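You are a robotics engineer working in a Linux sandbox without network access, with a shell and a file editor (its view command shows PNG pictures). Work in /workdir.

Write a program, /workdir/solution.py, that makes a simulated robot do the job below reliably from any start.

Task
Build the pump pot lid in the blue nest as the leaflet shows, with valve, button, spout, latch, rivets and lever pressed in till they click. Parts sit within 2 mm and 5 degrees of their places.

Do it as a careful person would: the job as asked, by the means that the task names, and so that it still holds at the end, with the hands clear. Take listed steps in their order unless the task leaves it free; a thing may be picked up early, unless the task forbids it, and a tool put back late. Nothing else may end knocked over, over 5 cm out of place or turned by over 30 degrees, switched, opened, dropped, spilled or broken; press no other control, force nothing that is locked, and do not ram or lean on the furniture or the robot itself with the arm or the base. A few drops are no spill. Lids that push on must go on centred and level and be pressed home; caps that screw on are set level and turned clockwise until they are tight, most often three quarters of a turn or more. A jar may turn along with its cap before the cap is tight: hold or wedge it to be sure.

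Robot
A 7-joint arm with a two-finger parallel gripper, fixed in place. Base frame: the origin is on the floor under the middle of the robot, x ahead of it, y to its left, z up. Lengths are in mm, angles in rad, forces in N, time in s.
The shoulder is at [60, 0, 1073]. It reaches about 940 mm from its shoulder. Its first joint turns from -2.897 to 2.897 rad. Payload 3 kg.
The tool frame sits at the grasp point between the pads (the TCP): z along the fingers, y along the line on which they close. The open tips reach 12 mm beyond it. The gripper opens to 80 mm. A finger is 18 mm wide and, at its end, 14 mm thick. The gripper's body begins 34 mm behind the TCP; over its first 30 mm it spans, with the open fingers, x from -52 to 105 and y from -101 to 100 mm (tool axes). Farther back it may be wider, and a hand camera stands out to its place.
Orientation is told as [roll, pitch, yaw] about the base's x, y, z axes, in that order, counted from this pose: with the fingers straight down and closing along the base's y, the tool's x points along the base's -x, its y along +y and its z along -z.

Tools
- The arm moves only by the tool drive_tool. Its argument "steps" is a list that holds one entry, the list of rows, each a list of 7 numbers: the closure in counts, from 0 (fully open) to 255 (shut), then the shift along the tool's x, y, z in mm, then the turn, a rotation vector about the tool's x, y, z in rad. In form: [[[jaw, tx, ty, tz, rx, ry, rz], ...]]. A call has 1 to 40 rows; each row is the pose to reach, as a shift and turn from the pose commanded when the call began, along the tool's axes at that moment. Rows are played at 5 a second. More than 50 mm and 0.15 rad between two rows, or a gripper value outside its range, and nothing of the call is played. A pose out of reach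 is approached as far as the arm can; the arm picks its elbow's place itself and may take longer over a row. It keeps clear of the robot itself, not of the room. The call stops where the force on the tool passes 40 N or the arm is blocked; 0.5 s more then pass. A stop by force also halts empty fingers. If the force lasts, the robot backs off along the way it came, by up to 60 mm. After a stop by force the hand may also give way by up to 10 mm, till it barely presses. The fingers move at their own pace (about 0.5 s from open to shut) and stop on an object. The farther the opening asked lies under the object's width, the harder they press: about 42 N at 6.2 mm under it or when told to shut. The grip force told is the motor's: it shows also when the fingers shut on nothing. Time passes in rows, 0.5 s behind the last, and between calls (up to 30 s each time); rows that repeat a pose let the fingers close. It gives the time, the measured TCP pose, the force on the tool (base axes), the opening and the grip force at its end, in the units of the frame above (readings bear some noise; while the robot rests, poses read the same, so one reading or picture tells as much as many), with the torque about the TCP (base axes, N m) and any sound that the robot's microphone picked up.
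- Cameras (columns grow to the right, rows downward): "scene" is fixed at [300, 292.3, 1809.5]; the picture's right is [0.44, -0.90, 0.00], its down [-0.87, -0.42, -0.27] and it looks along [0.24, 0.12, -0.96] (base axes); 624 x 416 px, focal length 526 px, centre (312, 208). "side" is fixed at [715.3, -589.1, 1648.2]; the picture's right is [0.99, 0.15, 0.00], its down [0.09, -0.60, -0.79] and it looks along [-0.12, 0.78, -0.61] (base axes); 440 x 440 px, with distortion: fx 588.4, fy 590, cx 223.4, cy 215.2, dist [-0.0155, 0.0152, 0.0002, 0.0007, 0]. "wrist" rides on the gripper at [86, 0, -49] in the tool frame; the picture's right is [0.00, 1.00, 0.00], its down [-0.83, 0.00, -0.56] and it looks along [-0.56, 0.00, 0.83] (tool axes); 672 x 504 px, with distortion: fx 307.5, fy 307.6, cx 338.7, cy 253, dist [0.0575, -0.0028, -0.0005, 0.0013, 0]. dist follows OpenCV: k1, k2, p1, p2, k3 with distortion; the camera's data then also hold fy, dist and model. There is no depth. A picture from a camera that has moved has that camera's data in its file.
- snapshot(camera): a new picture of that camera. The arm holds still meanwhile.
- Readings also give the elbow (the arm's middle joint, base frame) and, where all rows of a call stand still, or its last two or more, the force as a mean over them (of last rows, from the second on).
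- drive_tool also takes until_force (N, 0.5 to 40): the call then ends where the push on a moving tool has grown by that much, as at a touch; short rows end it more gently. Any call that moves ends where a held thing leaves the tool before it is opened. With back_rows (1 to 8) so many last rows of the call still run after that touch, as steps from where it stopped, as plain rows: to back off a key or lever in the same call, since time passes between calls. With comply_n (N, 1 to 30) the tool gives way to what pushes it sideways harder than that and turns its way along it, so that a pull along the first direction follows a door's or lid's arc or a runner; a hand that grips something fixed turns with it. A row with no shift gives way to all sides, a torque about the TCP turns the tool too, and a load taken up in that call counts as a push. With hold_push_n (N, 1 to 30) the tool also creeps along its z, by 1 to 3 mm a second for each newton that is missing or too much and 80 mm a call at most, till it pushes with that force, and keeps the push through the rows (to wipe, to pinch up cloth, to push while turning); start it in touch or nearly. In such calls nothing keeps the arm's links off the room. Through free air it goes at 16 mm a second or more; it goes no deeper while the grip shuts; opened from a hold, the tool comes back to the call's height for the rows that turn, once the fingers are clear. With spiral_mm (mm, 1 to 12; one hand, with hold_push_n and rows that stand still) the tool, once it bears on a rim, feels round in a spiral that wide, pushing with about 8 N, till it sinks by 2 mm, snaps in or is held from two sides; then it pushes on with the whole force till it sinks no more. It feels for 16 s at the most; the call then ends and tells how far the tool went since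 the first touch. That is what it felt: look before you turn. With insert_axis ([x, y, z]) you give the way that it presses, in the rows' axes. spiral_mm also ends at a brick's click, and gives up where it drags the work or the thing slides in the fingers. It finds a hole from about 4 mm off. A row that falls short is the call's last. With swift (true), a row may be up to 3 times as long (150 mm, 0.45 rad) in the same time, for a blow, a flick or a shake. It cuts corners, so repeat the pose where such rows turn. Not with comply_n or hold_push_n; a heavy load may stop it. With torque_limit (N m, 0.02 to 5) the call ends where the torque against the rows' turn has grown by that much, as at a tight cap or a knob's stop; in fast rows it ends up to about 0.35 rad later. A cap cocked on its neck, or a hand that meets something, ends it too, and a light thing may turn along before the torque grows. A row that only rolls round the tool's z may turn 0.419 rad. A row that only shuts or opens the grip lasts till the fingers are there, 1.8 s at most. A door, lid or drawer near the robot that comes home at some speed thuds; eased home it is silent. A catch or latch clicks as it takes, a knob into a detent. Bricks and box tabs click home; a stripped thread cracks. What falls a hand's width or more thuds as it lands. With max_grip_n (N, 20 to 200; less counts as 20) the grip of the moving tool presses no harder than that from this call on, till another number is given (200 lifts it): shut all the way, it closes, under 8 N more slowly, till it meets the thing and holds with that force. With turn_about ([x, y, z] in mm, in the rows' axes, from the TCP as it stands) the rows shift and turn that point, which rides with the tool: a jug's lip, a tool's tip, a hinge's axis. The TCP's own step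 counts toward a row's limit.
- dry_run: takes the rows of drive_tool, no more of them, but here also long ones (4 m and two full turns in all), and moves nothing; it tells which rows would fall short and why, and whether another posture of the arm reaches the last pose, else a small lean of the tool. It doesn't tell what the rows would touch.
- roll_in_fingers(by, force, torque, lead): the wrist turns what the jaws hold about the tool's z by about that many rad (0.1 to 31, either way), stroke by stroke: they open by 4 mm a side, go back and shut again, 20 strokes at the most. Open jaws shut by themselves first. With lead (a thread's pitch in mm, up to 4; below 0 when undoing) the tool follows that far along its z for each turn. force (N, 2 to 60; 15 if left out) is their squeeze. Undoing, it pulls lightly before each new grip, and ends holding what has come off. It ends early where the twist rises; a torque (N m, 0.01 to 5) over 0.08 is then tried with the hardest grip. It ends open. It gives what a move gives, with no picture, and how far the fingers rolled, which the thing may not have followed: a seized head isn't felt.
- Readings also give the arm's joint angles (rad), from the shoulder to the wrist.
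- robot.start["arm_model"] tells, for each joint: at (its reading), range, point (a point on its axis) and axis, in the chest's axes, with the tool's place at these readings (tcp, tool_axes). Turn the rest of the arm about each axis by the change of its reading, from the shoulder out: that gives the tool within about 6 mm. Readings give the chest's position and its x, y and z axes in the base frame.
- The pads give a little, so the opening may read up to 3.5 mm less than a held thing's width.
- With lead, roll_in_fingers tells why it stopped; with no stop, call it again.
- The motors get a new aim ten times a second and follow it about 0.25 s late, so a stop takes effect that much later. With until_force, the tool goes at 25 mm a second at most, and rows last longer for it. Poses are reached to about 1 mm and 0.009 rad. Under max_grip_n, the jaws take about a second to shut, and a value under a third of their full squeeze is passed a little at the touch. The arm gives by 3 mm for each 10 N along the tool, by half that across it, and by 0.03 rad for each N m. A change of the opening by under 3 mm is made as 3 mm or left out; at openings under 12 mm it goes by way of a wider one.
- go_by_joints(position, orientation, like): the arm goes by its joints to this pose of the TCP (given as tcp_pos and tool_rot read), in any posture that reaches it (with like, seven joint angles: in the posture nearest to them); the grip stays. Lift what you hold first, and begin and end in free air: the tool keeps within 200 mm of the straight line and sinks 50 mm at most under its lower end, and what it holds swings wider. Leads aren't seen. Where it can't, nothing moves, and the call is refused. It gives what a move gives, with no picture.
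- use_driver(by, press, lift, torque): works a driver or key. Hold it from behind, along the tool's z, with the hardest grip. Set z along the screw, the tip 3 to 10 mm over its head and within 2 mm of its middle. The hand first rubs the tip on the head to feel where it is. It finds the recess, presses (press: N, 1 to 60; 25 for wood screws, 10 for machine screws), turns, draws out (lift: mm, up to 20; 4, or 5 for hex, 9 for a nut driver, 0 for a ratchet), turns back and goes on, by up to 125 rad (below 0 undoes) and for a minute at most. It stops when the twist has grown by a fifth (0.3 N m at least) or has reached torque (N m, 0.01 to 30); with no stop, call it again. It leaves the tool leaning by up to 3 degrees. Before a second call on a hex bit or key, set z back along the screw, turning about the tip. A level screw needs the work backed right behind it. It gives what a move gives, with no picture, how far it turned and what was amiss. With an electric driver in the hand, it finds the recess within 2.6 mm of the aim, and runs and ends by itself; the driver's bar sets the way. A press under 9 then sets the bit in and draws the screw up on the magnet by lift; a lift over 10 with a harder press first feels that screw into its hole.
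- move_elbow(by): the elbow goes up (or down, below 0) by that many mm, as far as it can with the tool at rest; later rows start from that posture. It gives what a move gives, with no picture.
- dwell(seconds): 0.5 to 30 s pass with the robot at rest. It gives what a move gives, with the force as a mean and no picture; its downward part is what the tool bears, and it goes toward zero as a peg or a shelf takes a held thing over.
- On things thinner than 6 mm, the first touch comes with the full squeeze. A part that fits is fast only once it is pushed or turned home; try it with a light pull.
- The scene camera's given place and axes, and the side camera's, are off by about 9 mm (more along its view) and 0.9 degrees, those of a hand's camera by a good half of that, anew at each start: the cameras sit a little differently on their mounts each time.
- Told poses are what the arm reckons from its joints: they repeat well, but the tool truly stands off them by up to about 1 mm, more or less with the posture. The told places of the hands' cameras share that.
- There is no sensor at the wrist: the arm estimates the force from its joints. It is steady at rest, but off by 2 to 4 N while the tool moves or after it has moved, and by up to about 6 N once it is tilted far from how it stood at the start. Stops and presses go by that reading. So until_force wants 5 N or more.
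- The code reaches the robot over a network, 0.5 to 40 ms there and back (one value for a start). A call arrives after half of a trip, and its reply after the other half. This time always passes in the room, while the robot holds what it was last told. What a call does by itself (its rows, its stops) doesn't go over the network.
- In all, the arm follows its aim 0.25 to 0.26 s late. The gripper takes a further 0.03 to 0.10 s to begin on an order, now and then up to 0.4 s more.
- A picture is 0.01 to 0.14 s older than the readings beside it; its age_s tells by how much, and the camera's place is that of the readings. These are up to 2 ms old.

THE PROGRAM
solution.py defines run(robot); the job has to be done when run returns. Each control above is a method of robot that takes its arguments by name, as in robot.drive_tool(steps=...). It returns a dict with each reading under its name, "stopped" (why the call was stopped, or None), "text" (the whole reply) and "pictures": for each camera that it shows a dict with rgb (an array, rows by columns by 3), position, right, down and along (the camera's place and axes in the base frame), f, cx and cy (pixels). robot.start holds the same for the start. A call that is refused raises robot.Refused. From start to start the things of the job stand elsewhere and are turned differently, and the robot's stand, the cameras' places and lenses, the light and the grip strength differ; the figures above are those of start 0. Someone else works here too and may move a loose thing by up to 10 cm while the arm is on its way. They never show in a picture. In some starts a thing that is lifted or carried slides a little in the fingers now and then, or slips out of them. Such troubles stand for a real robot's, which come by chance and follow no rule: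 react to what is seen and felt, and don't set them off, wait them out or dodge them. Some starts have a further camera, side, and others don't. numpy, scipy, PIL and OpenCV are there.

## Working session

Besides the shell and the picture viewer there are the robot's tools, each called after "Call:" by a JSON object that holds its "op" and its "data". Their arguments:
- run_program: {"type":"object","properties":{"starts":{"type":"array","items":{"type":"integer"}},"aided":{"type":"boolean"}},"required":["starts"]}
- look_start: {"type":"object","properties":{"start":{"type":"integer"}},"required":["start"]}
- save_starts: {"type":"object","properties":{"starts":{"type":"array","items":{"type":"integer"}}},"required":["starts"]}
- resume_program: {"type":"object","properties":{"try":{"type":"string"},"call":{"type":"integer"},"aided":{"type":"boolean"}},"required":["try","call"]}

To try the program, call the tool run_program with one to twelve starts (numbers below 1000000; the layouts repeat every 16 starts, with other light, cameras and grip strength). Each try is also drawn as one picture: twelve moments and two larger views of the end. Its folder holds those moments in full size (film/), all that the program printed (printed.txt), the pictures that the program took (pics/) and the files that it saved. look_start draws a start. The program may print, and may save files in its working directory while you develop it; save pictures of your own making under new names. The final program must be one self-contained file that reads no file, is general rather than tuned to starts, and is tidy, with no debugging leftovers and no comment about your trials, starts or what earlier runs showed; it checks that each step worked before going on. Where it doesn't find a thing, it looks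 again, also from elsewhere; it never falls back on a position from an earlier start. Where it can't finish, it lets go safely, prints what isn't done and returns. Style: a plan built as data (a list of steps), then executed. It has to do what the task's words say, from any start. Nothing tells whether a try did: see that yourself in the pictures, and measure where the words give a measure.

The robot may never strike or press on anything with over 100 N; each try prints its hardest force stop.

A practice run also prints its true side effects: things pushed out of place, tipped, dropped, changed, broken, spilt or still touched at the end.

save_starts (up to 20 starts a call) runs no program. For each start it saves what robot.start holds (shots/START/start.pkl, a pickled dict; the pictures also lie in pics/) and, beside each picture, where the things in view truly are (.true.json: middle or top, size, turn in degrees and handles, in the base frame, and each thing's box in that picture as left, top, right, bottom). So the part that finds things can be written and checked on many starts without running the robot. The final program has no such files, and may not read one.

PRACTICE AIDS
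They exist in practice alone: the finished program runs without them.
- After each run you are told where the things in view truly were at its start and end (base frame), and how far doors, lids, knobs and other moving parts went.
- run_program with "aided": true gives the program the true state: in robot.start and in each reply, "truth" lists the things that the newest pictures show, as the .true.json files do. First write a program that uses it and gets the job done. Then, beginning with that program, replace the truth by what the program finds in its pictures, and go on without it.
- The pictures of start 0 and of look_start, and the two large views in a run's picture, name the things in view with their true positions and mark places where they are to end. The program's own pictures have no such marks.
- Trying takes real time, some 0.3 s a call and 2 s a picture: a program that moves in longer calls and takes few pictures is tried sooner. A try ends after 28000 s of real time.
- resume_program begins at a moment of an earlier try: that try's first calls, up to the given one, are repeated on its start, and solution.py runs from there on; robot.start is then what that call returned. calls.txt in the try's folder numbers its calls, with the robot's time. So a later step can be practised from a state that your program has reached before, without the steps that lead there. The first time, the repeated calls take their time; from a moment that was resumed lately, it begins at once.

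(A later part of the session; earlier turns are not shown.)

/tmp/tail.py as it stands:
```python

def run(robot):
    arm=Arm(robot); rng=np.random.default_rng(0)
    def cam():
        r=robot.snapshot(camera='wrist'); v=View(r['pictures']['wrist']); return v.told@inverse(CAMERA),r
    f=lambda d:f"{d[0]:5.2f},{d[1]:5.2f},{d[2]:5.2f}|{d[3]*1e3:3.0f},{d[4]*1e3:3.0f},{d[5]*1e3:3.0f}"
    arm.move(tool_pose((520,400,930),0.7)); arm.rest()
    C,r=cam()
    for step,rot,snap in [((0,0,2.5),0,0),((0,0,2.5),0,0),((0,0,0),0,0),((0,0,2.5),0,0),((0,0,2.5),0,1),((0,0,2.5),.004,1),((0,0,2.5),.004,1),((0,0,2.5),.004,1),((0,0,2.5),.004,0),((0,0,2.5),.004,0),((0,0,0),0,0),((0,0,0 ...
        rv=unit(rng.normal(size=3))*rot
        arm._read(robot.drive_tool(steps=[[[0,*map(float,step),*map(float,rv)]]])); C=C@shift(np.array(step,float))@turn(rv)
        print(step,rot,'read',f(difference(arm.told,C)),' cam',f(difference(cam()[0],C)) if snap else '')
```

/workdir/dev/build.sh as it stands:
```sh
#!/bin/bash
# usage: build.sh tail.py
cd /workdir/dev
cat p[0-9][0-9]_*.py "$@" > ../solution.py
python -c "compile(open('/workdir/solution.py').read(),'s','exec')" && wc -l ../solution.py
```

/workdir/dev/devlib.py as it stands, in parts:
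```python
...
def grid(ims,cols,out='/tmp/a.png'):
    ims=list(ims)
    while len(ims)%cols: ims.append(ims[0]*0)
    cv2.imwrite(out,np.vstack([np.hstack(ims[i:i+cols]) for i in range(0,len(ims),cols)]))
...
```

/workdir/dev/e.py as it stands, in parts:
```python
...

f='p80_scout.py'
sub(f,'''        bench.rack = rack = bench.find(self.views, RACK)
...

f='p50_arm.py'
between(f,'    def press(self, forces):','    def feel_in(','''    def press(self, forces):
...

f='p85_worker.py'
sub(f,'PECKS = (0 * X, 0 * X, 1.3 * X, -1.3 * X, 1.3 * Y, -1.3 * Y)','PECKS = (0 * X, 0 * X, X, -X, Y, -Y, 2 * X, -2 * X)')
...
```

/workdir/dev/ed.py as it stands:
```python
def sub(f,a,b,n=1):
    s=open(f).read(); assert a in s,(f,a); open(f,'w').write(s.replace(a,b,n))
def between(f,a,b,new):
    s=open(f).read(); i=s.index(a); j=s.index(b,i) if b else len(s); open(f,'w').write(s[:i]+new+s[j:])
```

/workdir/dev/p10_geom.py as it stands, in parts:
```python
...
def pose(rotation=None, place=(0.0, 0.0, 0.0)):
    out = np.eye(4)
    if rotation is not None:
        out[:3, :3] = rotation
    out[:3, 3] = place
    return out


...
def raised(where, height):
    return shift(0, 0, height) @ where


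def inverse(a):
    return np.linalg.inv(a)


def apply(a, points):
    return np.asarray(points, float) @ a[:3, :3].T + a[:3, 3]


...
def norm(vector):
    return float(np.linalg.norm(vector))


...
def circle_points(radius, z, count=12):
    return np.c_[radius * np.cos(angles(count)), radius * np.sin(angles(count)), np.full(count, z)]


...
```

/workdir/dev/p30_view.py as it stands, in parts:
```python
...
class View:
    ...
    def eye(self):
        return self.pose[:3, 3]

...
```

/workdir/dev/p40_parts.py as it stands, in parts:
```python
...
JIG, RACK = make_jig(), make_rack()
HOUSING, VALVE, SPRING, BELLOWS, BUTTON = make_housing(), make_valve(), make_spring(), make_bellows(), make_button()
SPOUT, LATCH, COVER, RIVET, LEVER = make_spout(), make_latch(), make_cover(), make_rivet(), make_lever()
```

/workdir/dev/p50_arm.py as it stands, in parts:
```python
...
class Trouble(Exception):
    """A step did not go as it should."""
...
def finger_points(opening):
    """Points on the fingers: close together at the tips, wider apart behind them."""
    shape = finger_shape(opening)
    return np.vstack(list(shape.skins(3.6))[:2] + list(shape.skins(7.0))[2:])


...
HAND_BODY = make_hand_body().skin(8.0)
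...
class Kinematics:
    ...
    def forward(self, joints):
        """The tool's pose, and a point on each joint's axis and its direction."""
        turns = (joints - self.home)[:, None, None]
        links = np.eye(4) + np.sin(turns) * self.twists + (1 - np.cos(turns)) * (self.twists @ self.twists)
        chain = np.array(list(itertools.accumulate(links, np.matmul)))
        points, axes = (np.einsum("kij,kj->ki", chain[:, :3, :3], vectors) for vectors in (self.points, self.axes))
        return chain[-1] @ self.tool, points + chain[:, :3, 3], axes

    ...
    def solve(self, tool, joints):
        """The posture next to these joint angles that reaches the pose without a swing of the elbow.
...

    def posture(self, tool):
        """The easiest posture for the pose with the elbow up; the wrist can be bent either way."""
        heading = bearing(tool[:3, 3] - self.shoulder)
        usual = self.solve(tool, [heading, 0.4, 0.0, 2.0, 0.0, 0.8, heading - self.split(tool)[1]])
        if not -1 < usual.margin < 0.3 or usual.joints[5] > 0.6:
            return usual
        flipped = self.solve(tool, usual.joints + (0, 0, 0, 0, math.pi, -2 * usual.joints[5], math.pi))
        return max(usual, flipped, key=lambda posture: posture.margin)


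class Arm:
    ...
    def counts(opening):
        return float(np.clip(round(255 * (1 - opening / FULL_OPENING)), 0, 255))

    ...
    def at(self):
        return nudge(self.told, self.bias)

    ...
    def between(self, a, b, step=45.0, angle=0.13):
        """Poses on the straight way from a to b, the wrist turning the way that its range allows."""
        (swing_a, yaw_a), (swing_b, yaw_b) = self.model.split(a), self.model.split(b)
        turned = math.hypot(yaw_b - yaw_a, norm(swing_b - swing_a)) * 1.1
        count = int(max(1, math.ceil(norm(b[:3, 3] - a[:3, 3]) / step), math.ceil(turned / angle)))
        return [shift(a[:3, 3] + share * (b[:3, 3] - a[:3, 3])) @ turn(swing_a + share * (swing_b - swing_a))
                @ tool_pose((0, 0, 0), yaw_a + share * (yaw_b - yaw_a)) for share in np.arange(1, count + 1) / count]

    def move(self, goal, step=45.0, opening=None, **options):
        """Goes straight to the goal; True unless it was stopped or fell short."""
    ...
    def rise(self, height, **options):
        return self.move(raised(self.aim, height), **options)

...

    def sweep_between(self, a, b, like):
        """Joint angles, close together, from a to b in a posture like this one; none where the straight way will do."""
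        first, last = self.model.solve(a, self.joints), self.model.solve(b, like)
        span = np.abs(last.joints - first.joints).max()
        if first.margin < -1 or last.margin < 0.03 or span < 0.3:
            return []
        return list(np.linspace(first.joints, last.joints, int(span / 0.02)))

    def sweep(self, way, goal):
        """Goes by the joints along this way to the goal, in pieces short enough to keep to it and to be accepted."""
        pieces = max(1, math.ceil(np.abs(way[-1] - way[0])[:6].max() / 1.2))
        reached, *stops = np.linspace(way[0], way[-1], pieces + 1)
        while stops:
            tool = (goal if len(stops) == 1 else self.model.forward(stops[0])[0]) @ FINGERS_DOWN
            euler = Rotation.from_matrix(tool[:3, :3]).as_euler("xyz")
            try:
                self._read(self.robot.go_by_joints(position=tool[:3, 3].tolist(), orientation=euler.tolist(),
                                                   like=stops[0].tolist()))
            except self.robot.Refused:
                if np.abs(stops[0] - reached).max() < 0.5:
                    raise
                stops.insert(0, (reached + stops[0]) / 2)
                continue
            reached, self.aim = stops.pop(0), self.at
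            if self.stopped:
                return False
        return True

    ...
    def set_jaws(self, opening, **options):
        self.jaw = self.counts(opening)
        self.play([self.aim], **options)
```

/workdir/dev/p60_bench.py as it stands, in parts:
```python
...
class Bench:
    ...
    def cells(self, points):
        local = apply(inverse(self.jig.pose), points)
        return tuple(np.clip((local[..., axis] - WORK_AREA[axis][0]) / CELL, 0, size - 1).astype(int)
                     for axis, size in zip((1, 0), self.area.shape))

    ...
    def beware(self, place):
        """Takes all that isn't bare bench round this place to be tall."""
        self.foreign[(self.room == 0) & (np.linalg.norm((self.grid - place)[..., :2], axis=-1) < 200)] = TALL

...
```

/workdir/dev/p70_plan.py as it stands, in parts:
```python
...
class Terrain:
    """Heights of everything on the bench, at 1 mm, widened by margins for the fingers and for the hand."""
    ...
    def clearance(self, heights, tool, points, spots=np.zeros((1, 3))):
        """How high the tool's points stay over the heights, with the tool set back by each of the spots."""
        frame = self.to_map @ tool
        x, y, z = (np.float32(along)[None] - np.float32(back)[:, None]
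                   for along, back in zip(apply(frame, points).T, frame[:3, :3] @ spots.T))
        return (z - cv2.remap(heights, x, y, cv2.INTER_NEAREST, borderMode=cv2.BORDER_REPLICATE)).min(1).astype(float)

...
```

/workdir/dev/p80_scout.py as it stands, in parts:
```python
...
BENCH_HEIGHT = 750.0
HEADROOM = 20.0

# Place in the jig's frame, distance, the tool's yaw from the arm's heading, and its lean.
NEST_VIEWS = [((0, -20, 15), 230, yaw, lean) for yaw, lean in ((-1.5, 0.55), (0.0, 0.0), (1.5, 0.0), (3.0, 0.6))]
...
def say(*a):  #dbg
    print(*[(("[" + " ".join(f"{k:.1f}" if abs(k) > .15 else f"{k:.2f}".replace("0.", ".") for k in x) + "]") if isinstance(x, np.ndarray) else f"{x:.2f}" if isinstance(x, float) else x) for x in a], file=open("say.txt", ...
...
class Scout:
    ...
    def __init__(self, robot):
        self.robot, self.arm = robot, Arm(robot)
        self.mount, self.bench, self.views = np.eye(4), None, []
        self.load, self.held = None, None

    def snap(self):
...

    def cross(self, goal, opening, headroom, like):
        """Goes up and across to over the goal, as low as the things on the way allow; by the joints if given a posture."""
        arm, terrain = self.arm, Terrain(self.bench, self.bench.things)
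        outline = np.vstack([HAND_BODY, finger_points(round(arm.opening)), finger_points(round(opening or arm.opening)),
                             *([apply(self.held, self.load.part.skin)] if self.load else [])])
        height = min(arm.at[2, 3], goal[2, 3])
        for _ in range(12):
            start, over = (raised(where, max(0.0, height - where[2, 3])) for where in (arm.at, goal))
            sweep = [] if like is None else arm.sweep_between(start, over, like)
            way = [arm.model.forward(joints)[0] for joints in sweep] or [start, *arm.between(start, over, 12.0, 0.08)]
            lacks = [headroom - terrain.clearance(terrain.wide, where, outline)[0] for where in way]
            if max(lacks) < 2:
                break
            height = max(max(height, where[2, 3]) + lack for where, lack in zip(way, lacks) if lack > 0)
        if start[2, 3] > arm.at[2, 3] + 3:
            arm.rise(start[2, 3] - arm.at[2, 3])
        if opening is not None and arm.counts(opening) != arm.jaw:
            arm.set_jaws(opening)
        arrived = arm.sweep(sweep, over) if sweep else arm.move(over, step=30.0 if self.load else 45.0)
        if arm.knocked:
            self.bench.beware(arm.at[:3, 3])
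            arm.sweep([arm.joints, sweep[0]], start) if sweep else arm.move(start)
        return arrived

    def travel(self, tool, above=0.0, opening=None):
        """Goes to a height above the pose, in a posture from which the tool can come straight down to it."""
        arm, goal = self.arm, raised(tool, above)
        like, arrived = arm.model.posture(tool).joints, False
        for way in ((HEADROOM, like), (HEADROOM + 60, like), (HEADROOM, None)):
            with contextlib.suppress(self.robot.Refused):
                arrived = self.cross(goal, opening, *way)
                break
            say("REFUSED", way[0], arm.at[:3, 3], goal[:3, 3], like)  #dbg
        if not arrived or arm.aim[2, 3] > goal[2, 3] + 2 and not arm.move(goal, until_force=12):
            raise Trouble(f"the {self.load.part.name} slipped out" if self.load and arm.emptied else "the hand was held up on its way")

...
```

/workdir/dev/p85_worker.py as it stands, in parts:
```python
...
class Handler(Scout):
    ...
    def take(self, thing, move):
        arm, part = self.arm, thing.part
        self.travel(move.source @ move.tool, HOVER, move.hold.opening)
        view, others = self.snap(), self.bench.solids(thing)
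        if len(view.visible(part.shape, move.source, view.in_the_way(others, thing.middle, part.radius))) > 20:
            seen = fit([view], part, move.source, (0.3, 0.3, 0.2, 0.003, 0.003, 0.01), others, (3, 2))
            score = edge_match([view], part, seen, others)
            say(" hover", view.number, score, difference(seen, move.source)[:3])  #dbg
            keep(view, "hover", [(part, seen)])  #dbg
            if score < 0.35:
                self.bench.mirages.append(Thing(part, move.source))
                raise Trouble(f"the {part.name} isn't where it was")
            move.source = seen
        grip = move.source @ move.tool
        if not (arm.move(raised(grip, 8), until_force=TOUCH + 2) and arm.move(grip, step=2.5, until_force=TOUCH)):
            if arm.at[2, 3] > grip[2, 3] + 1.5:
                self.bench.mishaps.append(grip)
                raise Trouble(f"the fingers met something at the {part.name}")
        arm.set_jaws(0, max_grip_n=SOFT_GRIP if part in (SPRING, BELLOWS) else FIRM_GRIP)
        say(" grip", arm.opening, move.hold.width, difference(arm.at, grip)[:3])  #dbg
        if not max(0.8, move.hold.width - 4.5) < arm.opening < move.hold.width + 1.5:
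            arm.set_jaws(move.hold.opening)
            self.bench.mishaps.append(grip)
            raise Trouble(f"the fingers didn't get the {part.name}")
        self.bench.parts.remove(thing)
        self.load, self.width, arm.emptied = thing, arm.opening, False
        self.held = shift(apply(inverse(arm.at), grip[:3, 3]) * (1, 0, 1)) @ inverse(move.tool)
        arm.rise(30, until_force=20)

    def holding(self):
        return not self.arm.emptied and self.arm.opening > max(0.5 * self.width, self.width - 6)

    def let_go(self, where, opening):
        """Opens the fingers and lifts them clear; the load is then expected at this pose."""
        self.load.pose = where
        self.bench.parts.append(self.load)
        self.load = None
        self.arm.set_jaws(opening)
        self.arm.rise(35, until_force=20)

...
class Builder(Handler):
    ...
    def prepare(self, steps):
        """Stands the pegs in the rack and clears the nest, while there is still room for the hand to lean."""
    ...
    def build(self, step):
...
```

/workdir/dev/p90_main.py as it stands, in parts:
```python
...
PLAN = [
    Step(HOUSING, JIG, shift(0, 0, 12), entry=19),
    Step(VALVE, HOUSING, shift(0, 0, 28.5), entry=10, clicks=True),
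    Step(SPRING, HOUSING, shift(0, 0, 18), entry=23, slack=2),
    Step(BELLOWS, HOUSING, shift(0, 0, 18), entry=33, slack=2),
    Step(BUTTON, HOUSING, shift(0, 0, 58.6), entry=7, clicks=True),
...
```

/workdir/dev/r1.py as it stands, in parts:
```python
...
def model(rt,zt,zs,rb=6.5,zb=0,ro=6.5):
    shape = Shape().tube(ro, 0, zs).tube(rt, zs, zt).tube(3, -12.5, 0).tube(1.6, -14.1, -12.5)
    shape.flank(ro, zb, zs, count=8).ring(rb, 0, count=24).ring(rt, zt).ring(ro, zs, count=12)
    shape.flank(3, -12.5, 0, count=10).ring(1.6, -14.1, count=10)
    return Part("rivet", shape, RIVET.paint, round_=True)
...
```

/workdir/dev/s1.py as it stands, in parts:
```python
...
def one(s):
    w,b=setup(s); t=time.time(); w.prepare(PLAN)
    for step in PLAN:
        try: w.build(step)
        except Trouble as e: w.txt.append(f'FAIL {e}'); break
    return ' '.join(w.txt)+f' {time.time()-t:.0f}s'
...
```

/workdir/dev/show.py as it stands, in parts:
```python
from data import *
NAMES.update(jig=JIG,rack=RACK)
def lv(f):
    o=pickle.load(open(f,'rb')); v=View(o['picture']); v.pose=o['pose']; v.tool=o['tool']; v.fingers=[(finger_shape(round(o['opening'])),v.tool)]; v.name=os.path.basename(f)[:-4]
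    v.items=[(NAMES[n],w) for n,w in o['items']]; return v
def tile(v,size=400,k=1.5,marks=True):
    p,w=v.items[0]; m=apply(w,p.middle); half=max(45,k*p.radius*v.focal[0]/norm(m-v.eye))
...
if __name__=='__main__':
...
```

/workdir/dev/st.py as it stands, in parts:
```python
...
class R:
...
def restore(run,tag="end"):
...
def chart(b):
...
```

```bash
cd /workdir/runs; for r in 024_start50 024_start32; do echo == $r; grep -B2 -A1 "left the tool" $r/log.txt | cut -c1-75 ; grep -A3 -B3 "TROUBLE.*slipped" $r/say.txt | cut -c1-150 | grep -v hover; done; python3 - <<'E'
import pickle,sys
sys.path.insert(0,'/workdir/dev')
E
```

```text
== 024_start50
347.2 [350.9 447.1 796. ] [-1.2, 0.2, -0.5] 11.6 [0.89, 0.5, 0.06, 2.48, -0
348.3 [352.  446.7 848.9] [-2.9, 1.6, -0.6] 11.6 [0.82, 0.33, 0.13, 2.52, -
350.3 [473.3 326.5 813.6] [-1.5, -0.7, -1.4] 0.0 [0.65, 0.39, 0.06, 2.4, 0.
351.2 [473.3 326.5 813.5] [-1.5, -0.6, -1.4] 19.0 [0.65, 0.39, 0.06, 2.4, 0
 move rivet 4.31 w 13 lean -25 65 short 6.45 RACK
 grip 11.60 13 [-0.4 0.2 0.7]
TROUBLE the rivet slipped out
inspect rivet 42 [(0.0, 1), (0.5, 142)] err [-112.4 145.1 -11.9]
inspect rivet 44 [(0.21, 1), (0.37, 15), (0.53, 294), (0.5, 35)] err [-22.3 219.8 0.6]
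 move rivet 0.91 w 24.20 lean -5 -5 short 0.00 ASIDE
== 024_start32
172.1 [760.5 155.1 796.7] [0.0, -0.7, 0.8] 23.1 [0.14, 0.9, 0.04, 1.43, 0.2
172.9 [760.2 155.1 816.9] [-0.3, -0.2, 1.2] 11.5 [0.14, 0.86, 0.04, 1.45, 0
173.5 [760.4 155.2 817.4] [-0.1, -0.7, 1.4] 0.0 [0.14, 0.86, 0.04, 1.45, 0.
174.4 [760.4 155.1 817.4] [-0.1, -0.7, 1.3] 30.0 [0.14, 0.86, 0.04, 1.45, 0
--
195.4 [768.6 120.8 795.6] [-0.2, 1.5, -0.2] 23.1 [0.13, 0.88, 0.05, 1.46, -
196.2 [767.8 120.5 813.9] [0.3, -1.5, 0.3] 23.1 [0.13, 0.85, 0.05, 1.47, -0
197.7 [589.6 414.9 815.3] [-21.1, 27.6, 0.3] 0.0 [0.58, 0.71, 0.08, 1.72, -
199.3 [672.9 299.7 812.7] [0.8, -0.7, 0.1] 30.0 [0.45, 0.75, 0.0, 1.66, -0.
--
246.8 [744.6 217.1 794.3] [-0.6, -0.1, -0.4] 38.9 [0.3, 0.88, 0.01, 1.46, -
247.6 [744.1 216.7 809.8] [0.0, -0.7, -0.3] 38.9 [0.3, 0.85, 0.01, 1.48, -0
249.5 [374.4 540.5 811.6] [-7.8, 2.8, 3.6] 0.0 [1.02, 0.61, 0.02, 1.92, -0.
251.1 [375.2 540.6 811.7] [-1.0, 0.1, 0.0] 46.0 [1.02, 0.61, 0.03, 1.92, -0
--
325.1 [471.7 556.  794.8] [-0.2, -1.2, -0.2] 11.5 [0.93, 0.81, 0.0, 1.61, 0
326.6 [317.6 548.2 784.9] [0.3, 0.6, 0.9] 0.0 [1.1, 0.63, 0.04, 1.98, -0.04
327.1 [318.  548.2 784.7] [0.2, 0.9, 1.1] 0.0 [1.1, 0.63, 0.04, 1.98, -0.04
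328.0 [318.  548.1 784.6] [0.1, 0.0, 1.1] 18.9 [1.1, 0.63, 0.04, 1.98, -0.0
--
755.7 [692.  163.3 826.4] [-0.2, -0.5, -0.5] 21.2 [0.23, 0.66, 0.02, 1.76, 
756.5 [691.5 163.4 862.1] [0.8, -1.7, -0.2] 10.3 [0.23, 0.6, 0.02, 1.77, 0.
757.1 [691.9 163.5 862.5] [1.1, -1.5, 0.7] 0.0 [0.23, 0.6, 0.02, 1.77, 0.04
758.0 [691.9 163.4 862.4] [1.2, -1.5, 0.6] 29.0 [0.23, 0.6, 0.02, 1.77, 0.0
 move latch 0.92 w 24 lean -15 -15 short 0.00 ASIDE
 grip 23.10 24 [-.03 0.3 -.12]
TROUBLE the latch slipped out
inspect latch 22 [(0.0, 1), (0.2, 21), (0.76, 38)] err [1.2 0.4 0.6]
 move latch 0.27 w 24 lean 0 0 short 0.00 ASIDE
 grip 23.10 24 [-0.6 -.06 -0.5]
TROUBLE the latch slipped out
inspect latch 25 [(0.0, 1)] err [-142.0 194.5 0.6]
confirm latch 0.78
inspect latch 29 [(0.88, 0)] err [0.6 0.9 0.5]
--
 move latch 1.75 w 40 lean 0 0 short 0.05 ASIDE
 grip 38.90 40 [-.09 0.2 0.6]
TROUBLE the latch slipped out
inspect latch 36 [(0.0, 1), (0.78, 73)] err [0.4 0.8 1.0]
inspect latch 38 [(0.75, 1)] err [0.7 1.0 0.6]
 move latch 1.89 w 24 lean 27 -45 short 0.00 RACK
--
 move rivet 0.07 w 13 lean 0 0 short 0.00 ASIDE
 grip 11.50 13 [0.2 -0.3 -0.8]
TROUBLE the rivet slipped out
inspect rivet 47 [(0.01, 0), (0.04, 11), (0.72, 40)] err [0.3 0.2 0.9]
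 move rivet 0.08 w 13 lean 0 0 short 0.00 ASIDE
--
 move spout 1.04 w 22 lean 4 5 short 0.00 HOUSING
 grip 21.20 22 [0.4 .06 -0.2]
TROUBLE the spout slipped out
 touch button 0.32 [.10 -1.2 4.1] []
   pushing 8.40 [0.9 0.7 -.10] [-2.7 -4.1 18.2] []
 pushed 0.32 [0.5 -1.1 0.4]
```

View /workdir/runs/024_start32/film.png

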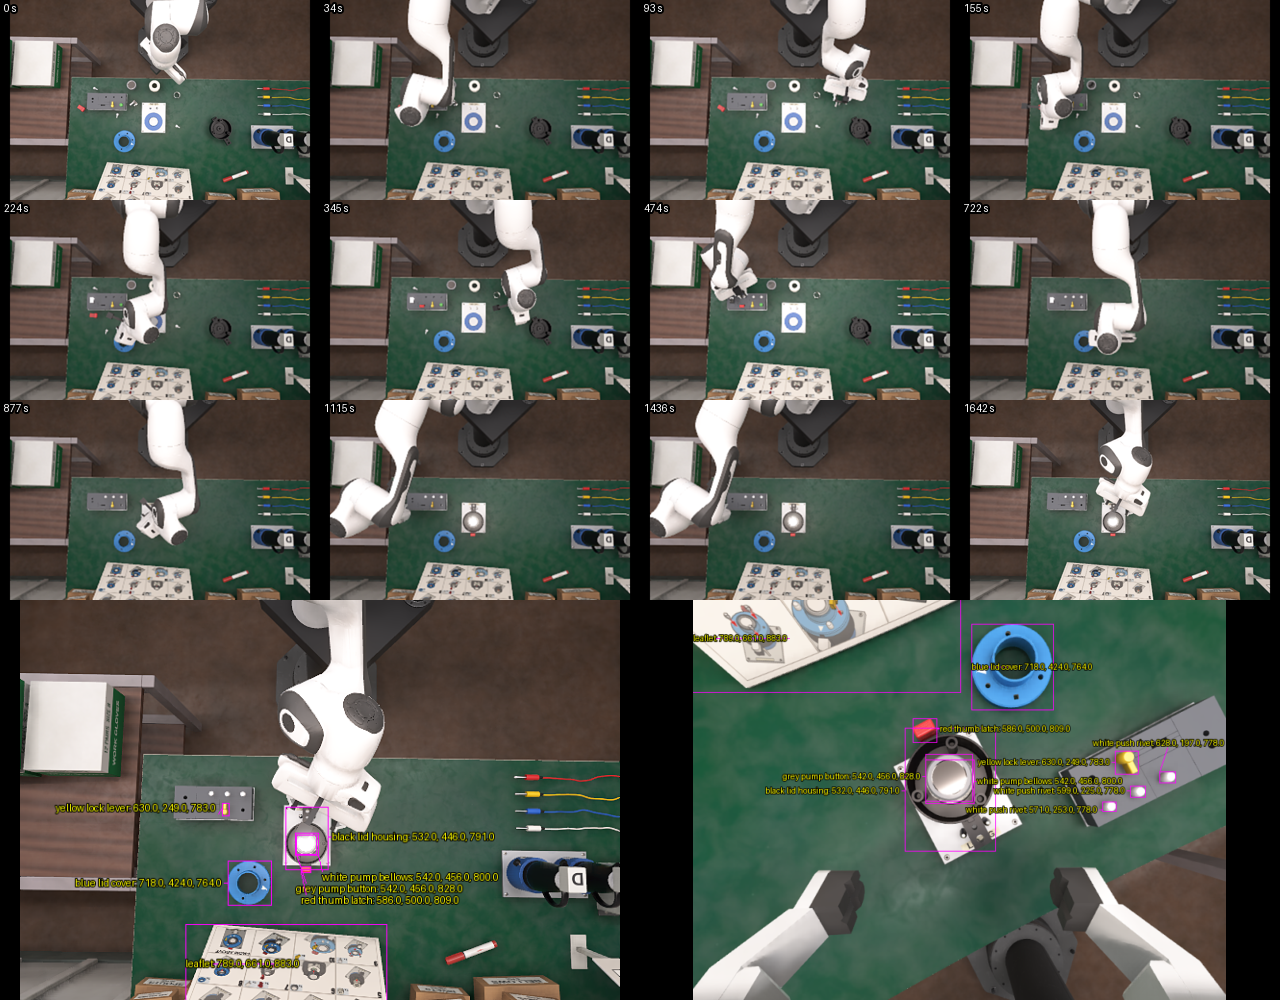

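```bash
cd /workdir/dev; cp p50_arm.py p80_scout.py p85_worker.py bak/; python - <<'E'
from ed import *
f='p50_arm.py'
sub(f,'''    def posture(self, tool):''','''    def steer(self, joints, place):
        """These joint angles, with those of the shoulder and the elbow changed to bring the tool to the place."""
        joints, free = np.array(joints), [0, 1, 3]
        for _ in range(6):
            reached, points, axes = self.forward(joints)
            slopes = np.cross(axes, reached[:3, 3] - points)[free]
            joints[free] += np.linalg.solve(slopes @ slopes.T + 900 * np.eye(3), slopes @ (place - reached[:3, 3]))
        return joints

    def posture(self, tool):''')
between(f,'    def sweep_between(','        pieces = max(1','''    def legs_through(self, stops, like):
        """For each leg from stop to stop, joint angles close together; no legs where the straight way must do.

        Of the stops in between only the places count, while the wrist passes on to a posture like the given one.
        """
        first, last = self.model.solve(stops[0], self.joints), self.model.solve(stops[-1], like)
        change = last.joints - first.joints
        if first.margin < -1 or last.margin < 0.03 or len(stops) == 2 and np.abs(change).max() < 0.3:
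            return []
        shares = (1 - np.cos(np.linspace(0, math.pi, len(stops)))) / 2
        joints = [self.model.steer(first.joints + share * change, stop[:3, 3]) for share, stop in zip(shares, stops)]
        return [np.linspace(a, b, 2 + int(np.abs(b - a).max() / 0.02)) for a, b in zip(joints, joints[1:])]

    def sweep(self, way, goal):
        """Goes by the joints along this way to the goal, in pieces short enough to keep to it and to be accepted."""
''')
f='p80_scout.py'
between(f,'    def cross(self','    def travel(self','''    def safe_route(self, goal, like, lack):
        """Stops for a load on a bow to the goal, chosen so that it would do least harm if it slipped out anywhere."""
        arm, bench = self.arm, self.bench
        a, b, turning = arm.at[:3, 3], goal[:3, 3], np.abs(like - arm.joints).max()
        low, load = min(a[2], b[2]), apply(self.held, self.load.part.skin)
        reaches = [norm((end - bench.shoulder)[:2]) for end in (a, b)]

        def bow(aside):
            bend = (a + b) / 2 + aside
            count = math.ceil(max((norm(bend - a) + norm(b - bend)) / LEG, turning / 0.33, 1))
            return [pose((arm.at if s < 0.5 else goal)[:3, :3], (*((1 - s) ** 2 * a + 2 * s * (1 - s) * bend + s * s * b)[:2], low))
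                    for s in np.arange(1, count) / count]

        def risk(stop):
            fall = apply(stop, load)[:, 2].min() + max(0.0, lack(stop)) - bench.top
            awkward = not min(*reaches, 420) - 15 < norm((stop[:3, 3] - bench.shoulder)[:2]) < max(*reaches, 700) + 15
            return math.exp(-(bench.inland[bench.cells(stop[:3, 3])] / (30 + 0.8 * fall)) ** 2) + 0.004 + 0.0004 * fall + awkward

        bows = [bow(aside) for size in (0, 60, 130, 220) for aside in circle_points(size, 0, 8 if size else 1)]
        return min(bows, key=lambda stops: sum(map(risk, stops))) if norm((b - a)[:2]) > LEG or turning > 0.3 else []

    def lay_way(self, goal, opening, headroom, like):
        """Stops up to over the goal, as low as the things on the way allow, and the legs between them by the joints."""
        arm, terrain = self.arm, Terrain(self.bench, self.bench.things)
        outline = np.vstack([HAND_BODY, finger_points(round(arm.opening)), finger_points(round(opening or arm.opening)),
                             *([apply(self.held, self.load.part.skin)] if self.load else [])])

        def lack(where):
            return headroom - terrain.clearance(terrain.wide, where, outline)[0]

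        def height_for(way):
            low = min(way[0][2, 3], way[-1][2, 3])
            return max((max(low, where[2, 3]) + short for where, short in zip(way, map(lack, way)) if short > 2), default=0)

        stops = [arm.at, *(self.safe_route(goal, like, lack) if self.load and like is not None else []), goal]
        for _ in range(12):
            legs = [] if like is None else arm.legs_through(stops, like)
            ways = [[arm.model.forward(joints)[0] for joints in leg] for leg in legs]
            stops = [stops[0], *(way[0] for way in ways[1:]), stops[-1]]
            heights = [height_for(way) for way in ways or [[stops[0], *arm.between(*stops, 12.0, 0.08)]]]
            if not any(heights):
                break
            stops = [raised(stop, max(0.0, height - stop[2, 3]))
                     for stop, height in zip(stops, np.maximum([0, *heights], [*heights, 0]))]
        return stops, legs

    def cross(self, goal, opening, headroom, like):
        """Goes across to over the goal, by the joints if given a posture; it backs away from anything that it meets."""
        arm, step = self.arm, 15.0 if self.load else 45.0
        stops, legs = self.lay_way(goal, opening, headroom, like)
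        self.load and len(stops) > 2 and say(" route", [(int(self.bench.inland[self.bench.cells(s[:3, 3])]), round(apply(s @ self.held, self.load.part.skin)[:, 2].min() - self.bench.top)) for s in stops])  #dbg
        if stops[0][2, 3] > arm.at[2, 3] + 3 and not arm.rise(stops[0][2, 3] - arm.at[2, 3], step=step) and arm.emptied:
            return False
        if opening is not None and arm.counts(opening) != arm.jaw:
            arm.set_jaws(opening)
        for last, stop, leg in zip(stops, stops[1:], legs or [None]):
            if not (arm.sweep(leg, stop) if legs else arm.move(stop, step)) or self.load and not self.holding():
                if arm.knocked:
                    self.bench.beware(arm.at[:3, 3])
                    arm.sweep([arm.joints, leg[0]], last) if legs else arm.move(last, step)
                return False
        return True

''')
sub(f,'HEADROOM = 20.0\n','HEADROOM = 20.0\nLEG = 50.0\n')
sub(f,'''        self.load, self.held = None, None
''','''        self.load, self.held, self.width = None, None, 0.0

    def holding(self):
        return not self.arm.emptied and self.arm.opening > max(0.5 * self.width, self.width - 6)
''')
sub(f,'''            raise Trouble(f"the {self.load.part.name} slipped out" if self.load and arm.emptied else "the hand was held up on its way")''',
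'''            slipped = self.load and not self.holding()
            raise Trouble(f"the {self.load.part.name} slipped out" if slipped else "the hand was held up on its way")''')
sub(f,'''step=step) and arm.emptied:
            return False
''','''step=step) and self.load:
            return False
''')
f='p85_worker.py'
between(f,'    def holding(self)','    def let_go(','')
sub(f,'arm.rise(30, until_force=20)\n','arm.rise(15, until_force=20)\n')
E
./build.sh; cat s1.py
```

```text
2311 ../solution.py
# offline planning of the whole sequence
from data import *
from multiprocessing import Pool
class R:
    def __init__(s,k): s.start=pickle.load(open(f'/workdir/shots/{k}/start.pkl','rb'))
def lean(T): return round(math.degrees(math.acos(min(1,-T[2,2])))*(1 if T[2,0]>0 else -1))
class Dry(Builder):
    def locate(s,t): pass
    def dump(s,t): s.txt.append('||')
    def finish(s,*a): s.arm.clicks+=1; return True
    def search(s,p,n): raise Trouble('no '+p.name)
    def carry(s,t,m,f=()):
        b=m.berth.base; out=f"{t.part.name[:3]}{'A' if b is None else 'R' if b.part is RACK else ':'}{m.cost:.1f}"
        l=[lean(x@m.tool) for x in(m.source,m.target)]
        if max(map(abs,l))>5 and b is not None: out+=f'({l[0]},{l[1]})'
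        if m.short>.5 and b is not None and b.part is not RACK: out+=f's{m.short:.0f}'
        if b is None or b.part is RACK or m.cost>1.2 or m.short>.5: s.txt.append(out)
        t.pose=m.target; return True
def setup(s):
    mount,jig,rack=pickle.load(open(f'cal{s}.pkl','rb')); jig=level(*jig[:3,3],bearing(jig[:3,0])); rack=level(*rack[:3,3],bearing(rack[:3,0]))
    found,room,foreign=pickle.load(open(f'found{s}.pkl','rb'))
    w=Dry(R(s)); b=w.bench=Bench(jig,w.arm.model.shoulder); b.rack=Thing(RACK,rack); b.fixtures.append(b.rack); b.room,b.foreign=room,foreign
    b.parts=[Thing(NAMES[n],p) for n,p in found]; w.txt=[]
    return w,b
def one(s):
    w,b=setup(s); t=time.time(); w.prepare(PLAN)
    for step in PLAN:
        try: w.build(step)
        except Trouble as e: w.txt.append(f'FAIL {e}'); break
    return ' '.join(w.txt)+f' {time.time()-t:.0f}s'
if __name__=='__main__':
    S=[int(a) for a in sys.argv[1:]] or range(16)
    for s,r in zip(S,Pool(2).imap(one,S)): print(s,r,flush=True)
```

```bash
cd /workdir/dev; export OMP_NUM_THREADS=1; cat > f1.py <<'E'
from st import *
from multiprocessing import Pool
class Dry(Builder):
    def locate(s,t): pass
    def check(s,t): pass
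    def dump(s,t): pass
    def finish(s,*a): s.arm.clicks+=1; return True
    def search(s,p,n): raise Trouble('no '+p.name)
    def carry(s,t,m,f=()):
        arm,b=s.arm,s.bench; b.parts.remove(t)
        arm.told=arm.aim=raised(m.source@m.tool,15); arm.joints=arm.model.posture(m.source@m.tool).joints; arm.opening=m.hold.width
        s.load,s.held=t,inverse(m.tool); tool=raised(m.target,m.short)@m.tool; goal=raised(tool,m.berth.entry+16-m.short)
        t0=time.time(); stops,legs=s.lay_way(goal,None,HEADROOM,arm.model.posture(tool).joints); t0=time.time()-t0
        J=np.vstack(legs) if legs else arm.joints[None]
        lim=min((J-arm.model.low).min(),(arm.model.high-J).min(),J[:,3].min()-.55)
        falls=[round(apply(x@s.held,t.part.skin)[:,2].min()-b.top) for x in stops]
        s.txt.append(f"{t.part.name[:3]} {len(stops)-1} legs {t0:.1f}s lim {lim:.2f} maxleg {max([np.abs(l[-1]-l[0]).max() for l in legs],default=0):.2f} {max([norm(p[:3,3]-q[:3,3]) for p,q in zip(stops,stops[1:])]):.0f} falls {falls}")
        P=np.array([x[:3,3] for x in stops]); r,c=b.cells(P)
        cv2.polylines(s.im,[np.c_[c,s.im.shape[0]-1-r].astype(np.int32)*2],False,(255,0,255),1)  if 0 else cv2.polylines(s.im,[np.c_[c*2,s.im.shape[0]-1-r*2].astype(np.int32)],False,(255,0,255),1)
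        s.load=None; t.pose=m.target; b.parts.append(t); return True
def one(r):
    w,b=restore(r,'survey'); w.__class__=Dry; w.txt=[]; w.im=cv2.resize(chart(b),None,fx=2,fy=2)//2; w.prepare(PLAN)
    for step in PLAN:
        try: w.build(step)
        except Trouble as e: w.txt.append(f'FAIL {e}'); break
    return w.txt,w.im
if __name__=='__main__':
    R=Pool(2).map(one,sys.argv[1:])
    for t,_ in R: print('\n'.join(t)+'\n')
    grid([r[1] for r in R],1)
E
time python f1.py 024_start50 024_start32
```

```text
spo 11 legs 0.3s lim 0.67 maxleg 0.09 55 falls [66, 66, 64, 46, 40, 20, 55, 56, 56, 56, 27, 20]
spo 18 legs 0.4s lim 0.49 maxleg 0.13 57 falls [20, 21, 54, 56, 55, 57, 56, 47, 48, 49, 47, 45, 43, 34, 50, 64, 64, 50, 50]
riv 8 legs 0.1s lim 0.64 maxleg 0.29 77 falls [21, 21, 20, 42, 45, 46, 46, 45, 20]
riv 11 legs 0.2s lim 0.77 maxleg 0.49 73 falls [20, 24, 44, 93, 101, 109, 106, 74, 73, 71, 64, 63]
riv 7 legs 0.1s lim 0.29 maxleg 0.34 57 falls [20, 21, 31, 35, 46, 46, 50, 51]
riv 11 legs 0.3s lim 0.61 maxleg 0.25 74 falls [20, 20, 20, 27, 27, 27, 20, 45, 47, 47, 45, 20]
riv 11 legs 0.4s lim 0.79 maxleg 0.48 56 falls [20, 35, 59, 88, 100, 98, 78, 63, 76, 76, 65, 64]
FAIL there is no way to take the latch

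spo 9 legs 0.3s lim 0.94 maxleg 0.07 59 falls [28, 67, 67, 67, 65, 47, 26, 20, 20, 20]
spo 15 legs 0.3s lim 0.74 maxleg 0.27 46 falls [31, 31, 31, 29, 47, 48, 48, 48, 46, 40, 36, 51, 51, 50, 50, 50]
lat 13 legs 0.2s lim 0.87 maxleg 0.10 60 falls [50, 50, 60, 60, 49, 46, 63, 64, 64, 63, 28, 20, 20, 20]
lat 13 legs 0.2s lim 0.88 maxleg 0.48 64 falls [24, 29, 28, 25, 25, 32, 48, 46, 45, 46, 46, 64, 65, 65]
riv 4 legs 0.2s lim 0.90 maxleg 0.19 57 falls [20, 20, 20, 20, 20]
riv 12 legs 0.3s lim 0.71 maxleg 0.33 68 falls [20, 20, 37, 52, 73, 109, 110, 108, 75, 70, 63, 63, 61]
riv 9 legs 0.1s lim 0.43 maxleg 0.10 57 falls [20, 26, 45, 45, 61, 61, 28, 21, 20, 20]
riv 12 legs 0.2s lim 0.81 maxleg 0.47 49 falls [29, 29, 29, 27, 48, 48, 47, 46, 53, 57, 58, 58, 54]
riv 14 legs 0.2s lim 0.35 maxleg 0.26 52 falls [58, 62, 64, 64, 64, 61, 48, 45, 45, 45, 45, 24, 20, 20, 20]
riv 12 legs 0.3s lim 0.90 maxleg 0.41 67 falls [23, 28, 28, 26, 22, 23, 37, 58, 68, 68, 69, 70, 61]
hou 10 legs 0.5s lim 0.47 maxleg 0.48 83 falls [20, 20, 20, 20, 20, 20, 20, 20, 32, 46, 47]
val 4 legs 0.1s lim 0.72 maxleg 0.10 67 falls [50, 50, 80, 90, 90]
spr 4 legs 0.1s lim 0.79 maxleg 0.17 73 falls [21, 34, 90, 91, 91]
bel 4 legs 0.1s lim 0.59 maxleg 0.22 68 falls [20, 70, 91, 92, 92]
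but 5 legs 0.1s lim 0.63 maxleg 0.16 72 falls [41, 41, 90, 90, 91, 90]
lat 9 legs 0.2s lim 0.48 maxleg 0.47 55 falls [50, 50, 29, 28, 28, 29, 29, 55, 90, 90]
spo 7 legs 0.1s lim 0.97 maxleg 0.11 55 falls [50, 50, 64, 64, 64, 50, 70, 70]
cov 6 legs 0.2s lim 0.47 maxleg 0.47 73 falls [21, 20, 20, 50, 111, 112, 114]
riv 5 legs 0.2s lim 0.90 maxleg 0.24 58 falls [50, 50, 50, 78, 97, 97]
riv 8 legs 0.1s lim 0.82 maxleg 0.15 64 falls [61, 61, 61, 50, 40, 92, 112, 112, 112]
riv 7 legs 0.1s lim 1.01 maxleg 0.15 55 falls [50, 61, 61, 51, 49, 76, 97, 97]
lev 4 legs 0.2s lim 0.60 maxleg 0.10 69 falls [50, 50, 50, 102, 102]

real	2m11.578s
user	3m6.930s
sys	0m3.902s
```

View /tmp/a.png

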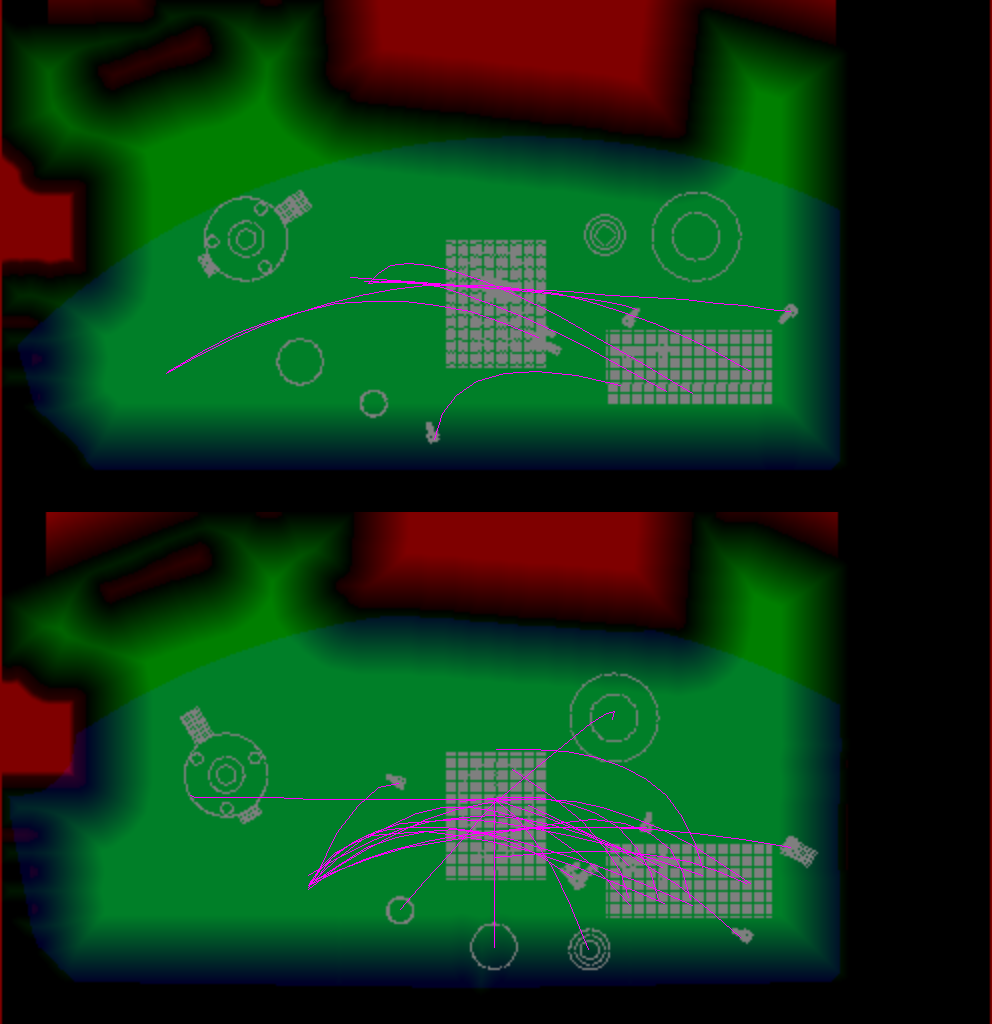

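```bash
cd /workdir/dev; export OMP_NUM_THREADS=1; python - <<'E'
from ed import *
f='p80_scout.py'
between(f,'        def risk(stop):','        bows = [','''        def risk(stop):
            place, fall = stop[:3, 3], apply(stop, load)[:, 2].min() + max(0.0, lack(stop)) - bench.top
            over_edge = math.exp(-(bench.inland[bench.cells(place)] / (30 + 0.8 * fall)) ** 2)
            into_hollow = sum(0.2 * math.exp(-(norm((place - thing.pose[:3, 3])[:2]) / HOLLOWS[thing.part]) ** 2)
                              for thing in bench.things if thing.part in HOLLOWS)
            awkward = not min(*reaches, 420) - 15 < norm((place - bench.shoulder)[:2]) < max(*reaches, 740) + 15
            return over_edge + into_hollow + awkward + 0.004 + 0.0004 * fall

''')
sub(f,'LEG = 50.0\n','LEG = 50.0\nHOLLOWS = {JIG: 50, HOUSING: 65, COVER: 40, BELLOWS: 30}\n')
sub(f,'(0, 60, 130, 220) for aside in circle_points(size, 0, 8 if size else 1)','(0, 60, 130, 220, 320) for aside in circle_points(size, 0, 12 if size else 1)')
E
./build.sh; time python f1.py 023_start58 024_start32 | cut -c1-150 | head -24
```

```text
2315 ../solution.py
cov 4 legs 0.2s lim 0.71 maxleg 0.38 36 falls [28, 27, 20, 20, 20]
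but 9 legs 0.2s lim 0.45 maxleg 0.32 65 falls [36, 44, 43, 38, 56, 56, 57, 57, 50, 20]
spo 7 legs 0.3s lim 0.67 maxleg 0.49 5 falls [20, 20, 20, 20, 20, 20, 20, 20]
spo 8 legs 0.3s lim 0.46 maxleg 0.45 40 falls [34, 39, 38, 56, 64, 58, 54, 51, 52]
lat 11 legs 0.3s lim 0.33 maxleg 0.48 56 falls [22, 25, 27, 27, 25, 22, 55, 71, 73, 72, 64, 64]
riv 4 legs 0.2s lim 0.82 maxleg 0.10 69 falls [29, 54, 56, 56, 56]
riv 10 legs 0.4s lim 0.65 maxleg 0.30 53 falls [57, 57, 57, 74, 86, 87, 84, 69, 64, 57, 50]
riv 8 legs 0.2s lim 0.32 maxleg 0.50 68 falls [20, 21, 23, 24, 25, 25, 41, 43, 43]
riv 10 legs 0.3s lim 0.26 maxleg 0.41 47 falls [30, 42, 51, 92, 114, 111, 107, 95, 71, 69, 65]
riv 9 legs 0.2s lim 0.79 maxleg 0.48 61 falls [20, 20, 28, 63, 63, 37, 59, 59, 59, 56]
riv 13 legs 0.3s lim 0.44 maxleg 0.39 65 falls [42, 68, 69, 69, 50, 22, 37, 60, 60, 60, 61, 64, 64, 61]
hou 6 legs 0.2s lim 0.48 maxleg 0.32 55 falls [20, 20, 20, 31, 44, 44, 47]
val 4 legs 0.2s lim 0.93 maxleg 0.43 68 falls [50, 50, 78, 90, 90]
spr 9 legs 0.2s lim 0.63 maxleg 0.14 83 falls [20, 48, 48, 48, 49, 44, 27, 90, 90, 90]
bel 6 legs 0.2s lim 0.90 maxleg 0.13 81 falls [20, 20, 21, 21, 92, 91, 92]
but 7 legs 0.2s lim 0.73 maxleg 0.15 85 falls [20, 20, 20, 20, 20, 84, 90, 91]
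lat 9 legs 0.2s lim 0.62 maxleg 0.48 76 falls [50, 50, 50, 50, 50, 37, 29, 90, 90, 90]
spo 7 legs 0.2s lim 1.09 maxleg 0.12 76 falls [50, 50, 50, 64, 64, 64, 70, 70]
cov 6 legs 0.2s lim 0.68 maxleg 0.25 70 falls [20, 20, 30, 53, 111, 112, 113]
riv 5 legs 0.2s lim 0.70 maxleg 0.39 54 falls [50, 50, 50, 78, 97, 97]
riv 14 legs 0.2s lim 0.89 maxleg 0.10 59 falls [50, 50, 50, 37, 66, 66, 55, 55, 54, 54, 39, 37, 78, 97, 97]
riv 5 legs 0.3s lim 1.06 maxleg 0.11 74 falls [50, 60, 60, 50, 97, 97]
lev 4 legs 0.3s lim 0.99 maxleg 0.12 74 falls [50, 50, 50, 102, 102]

real	1m8.302s
user	2m1.281s
sys	0m2.188s
```

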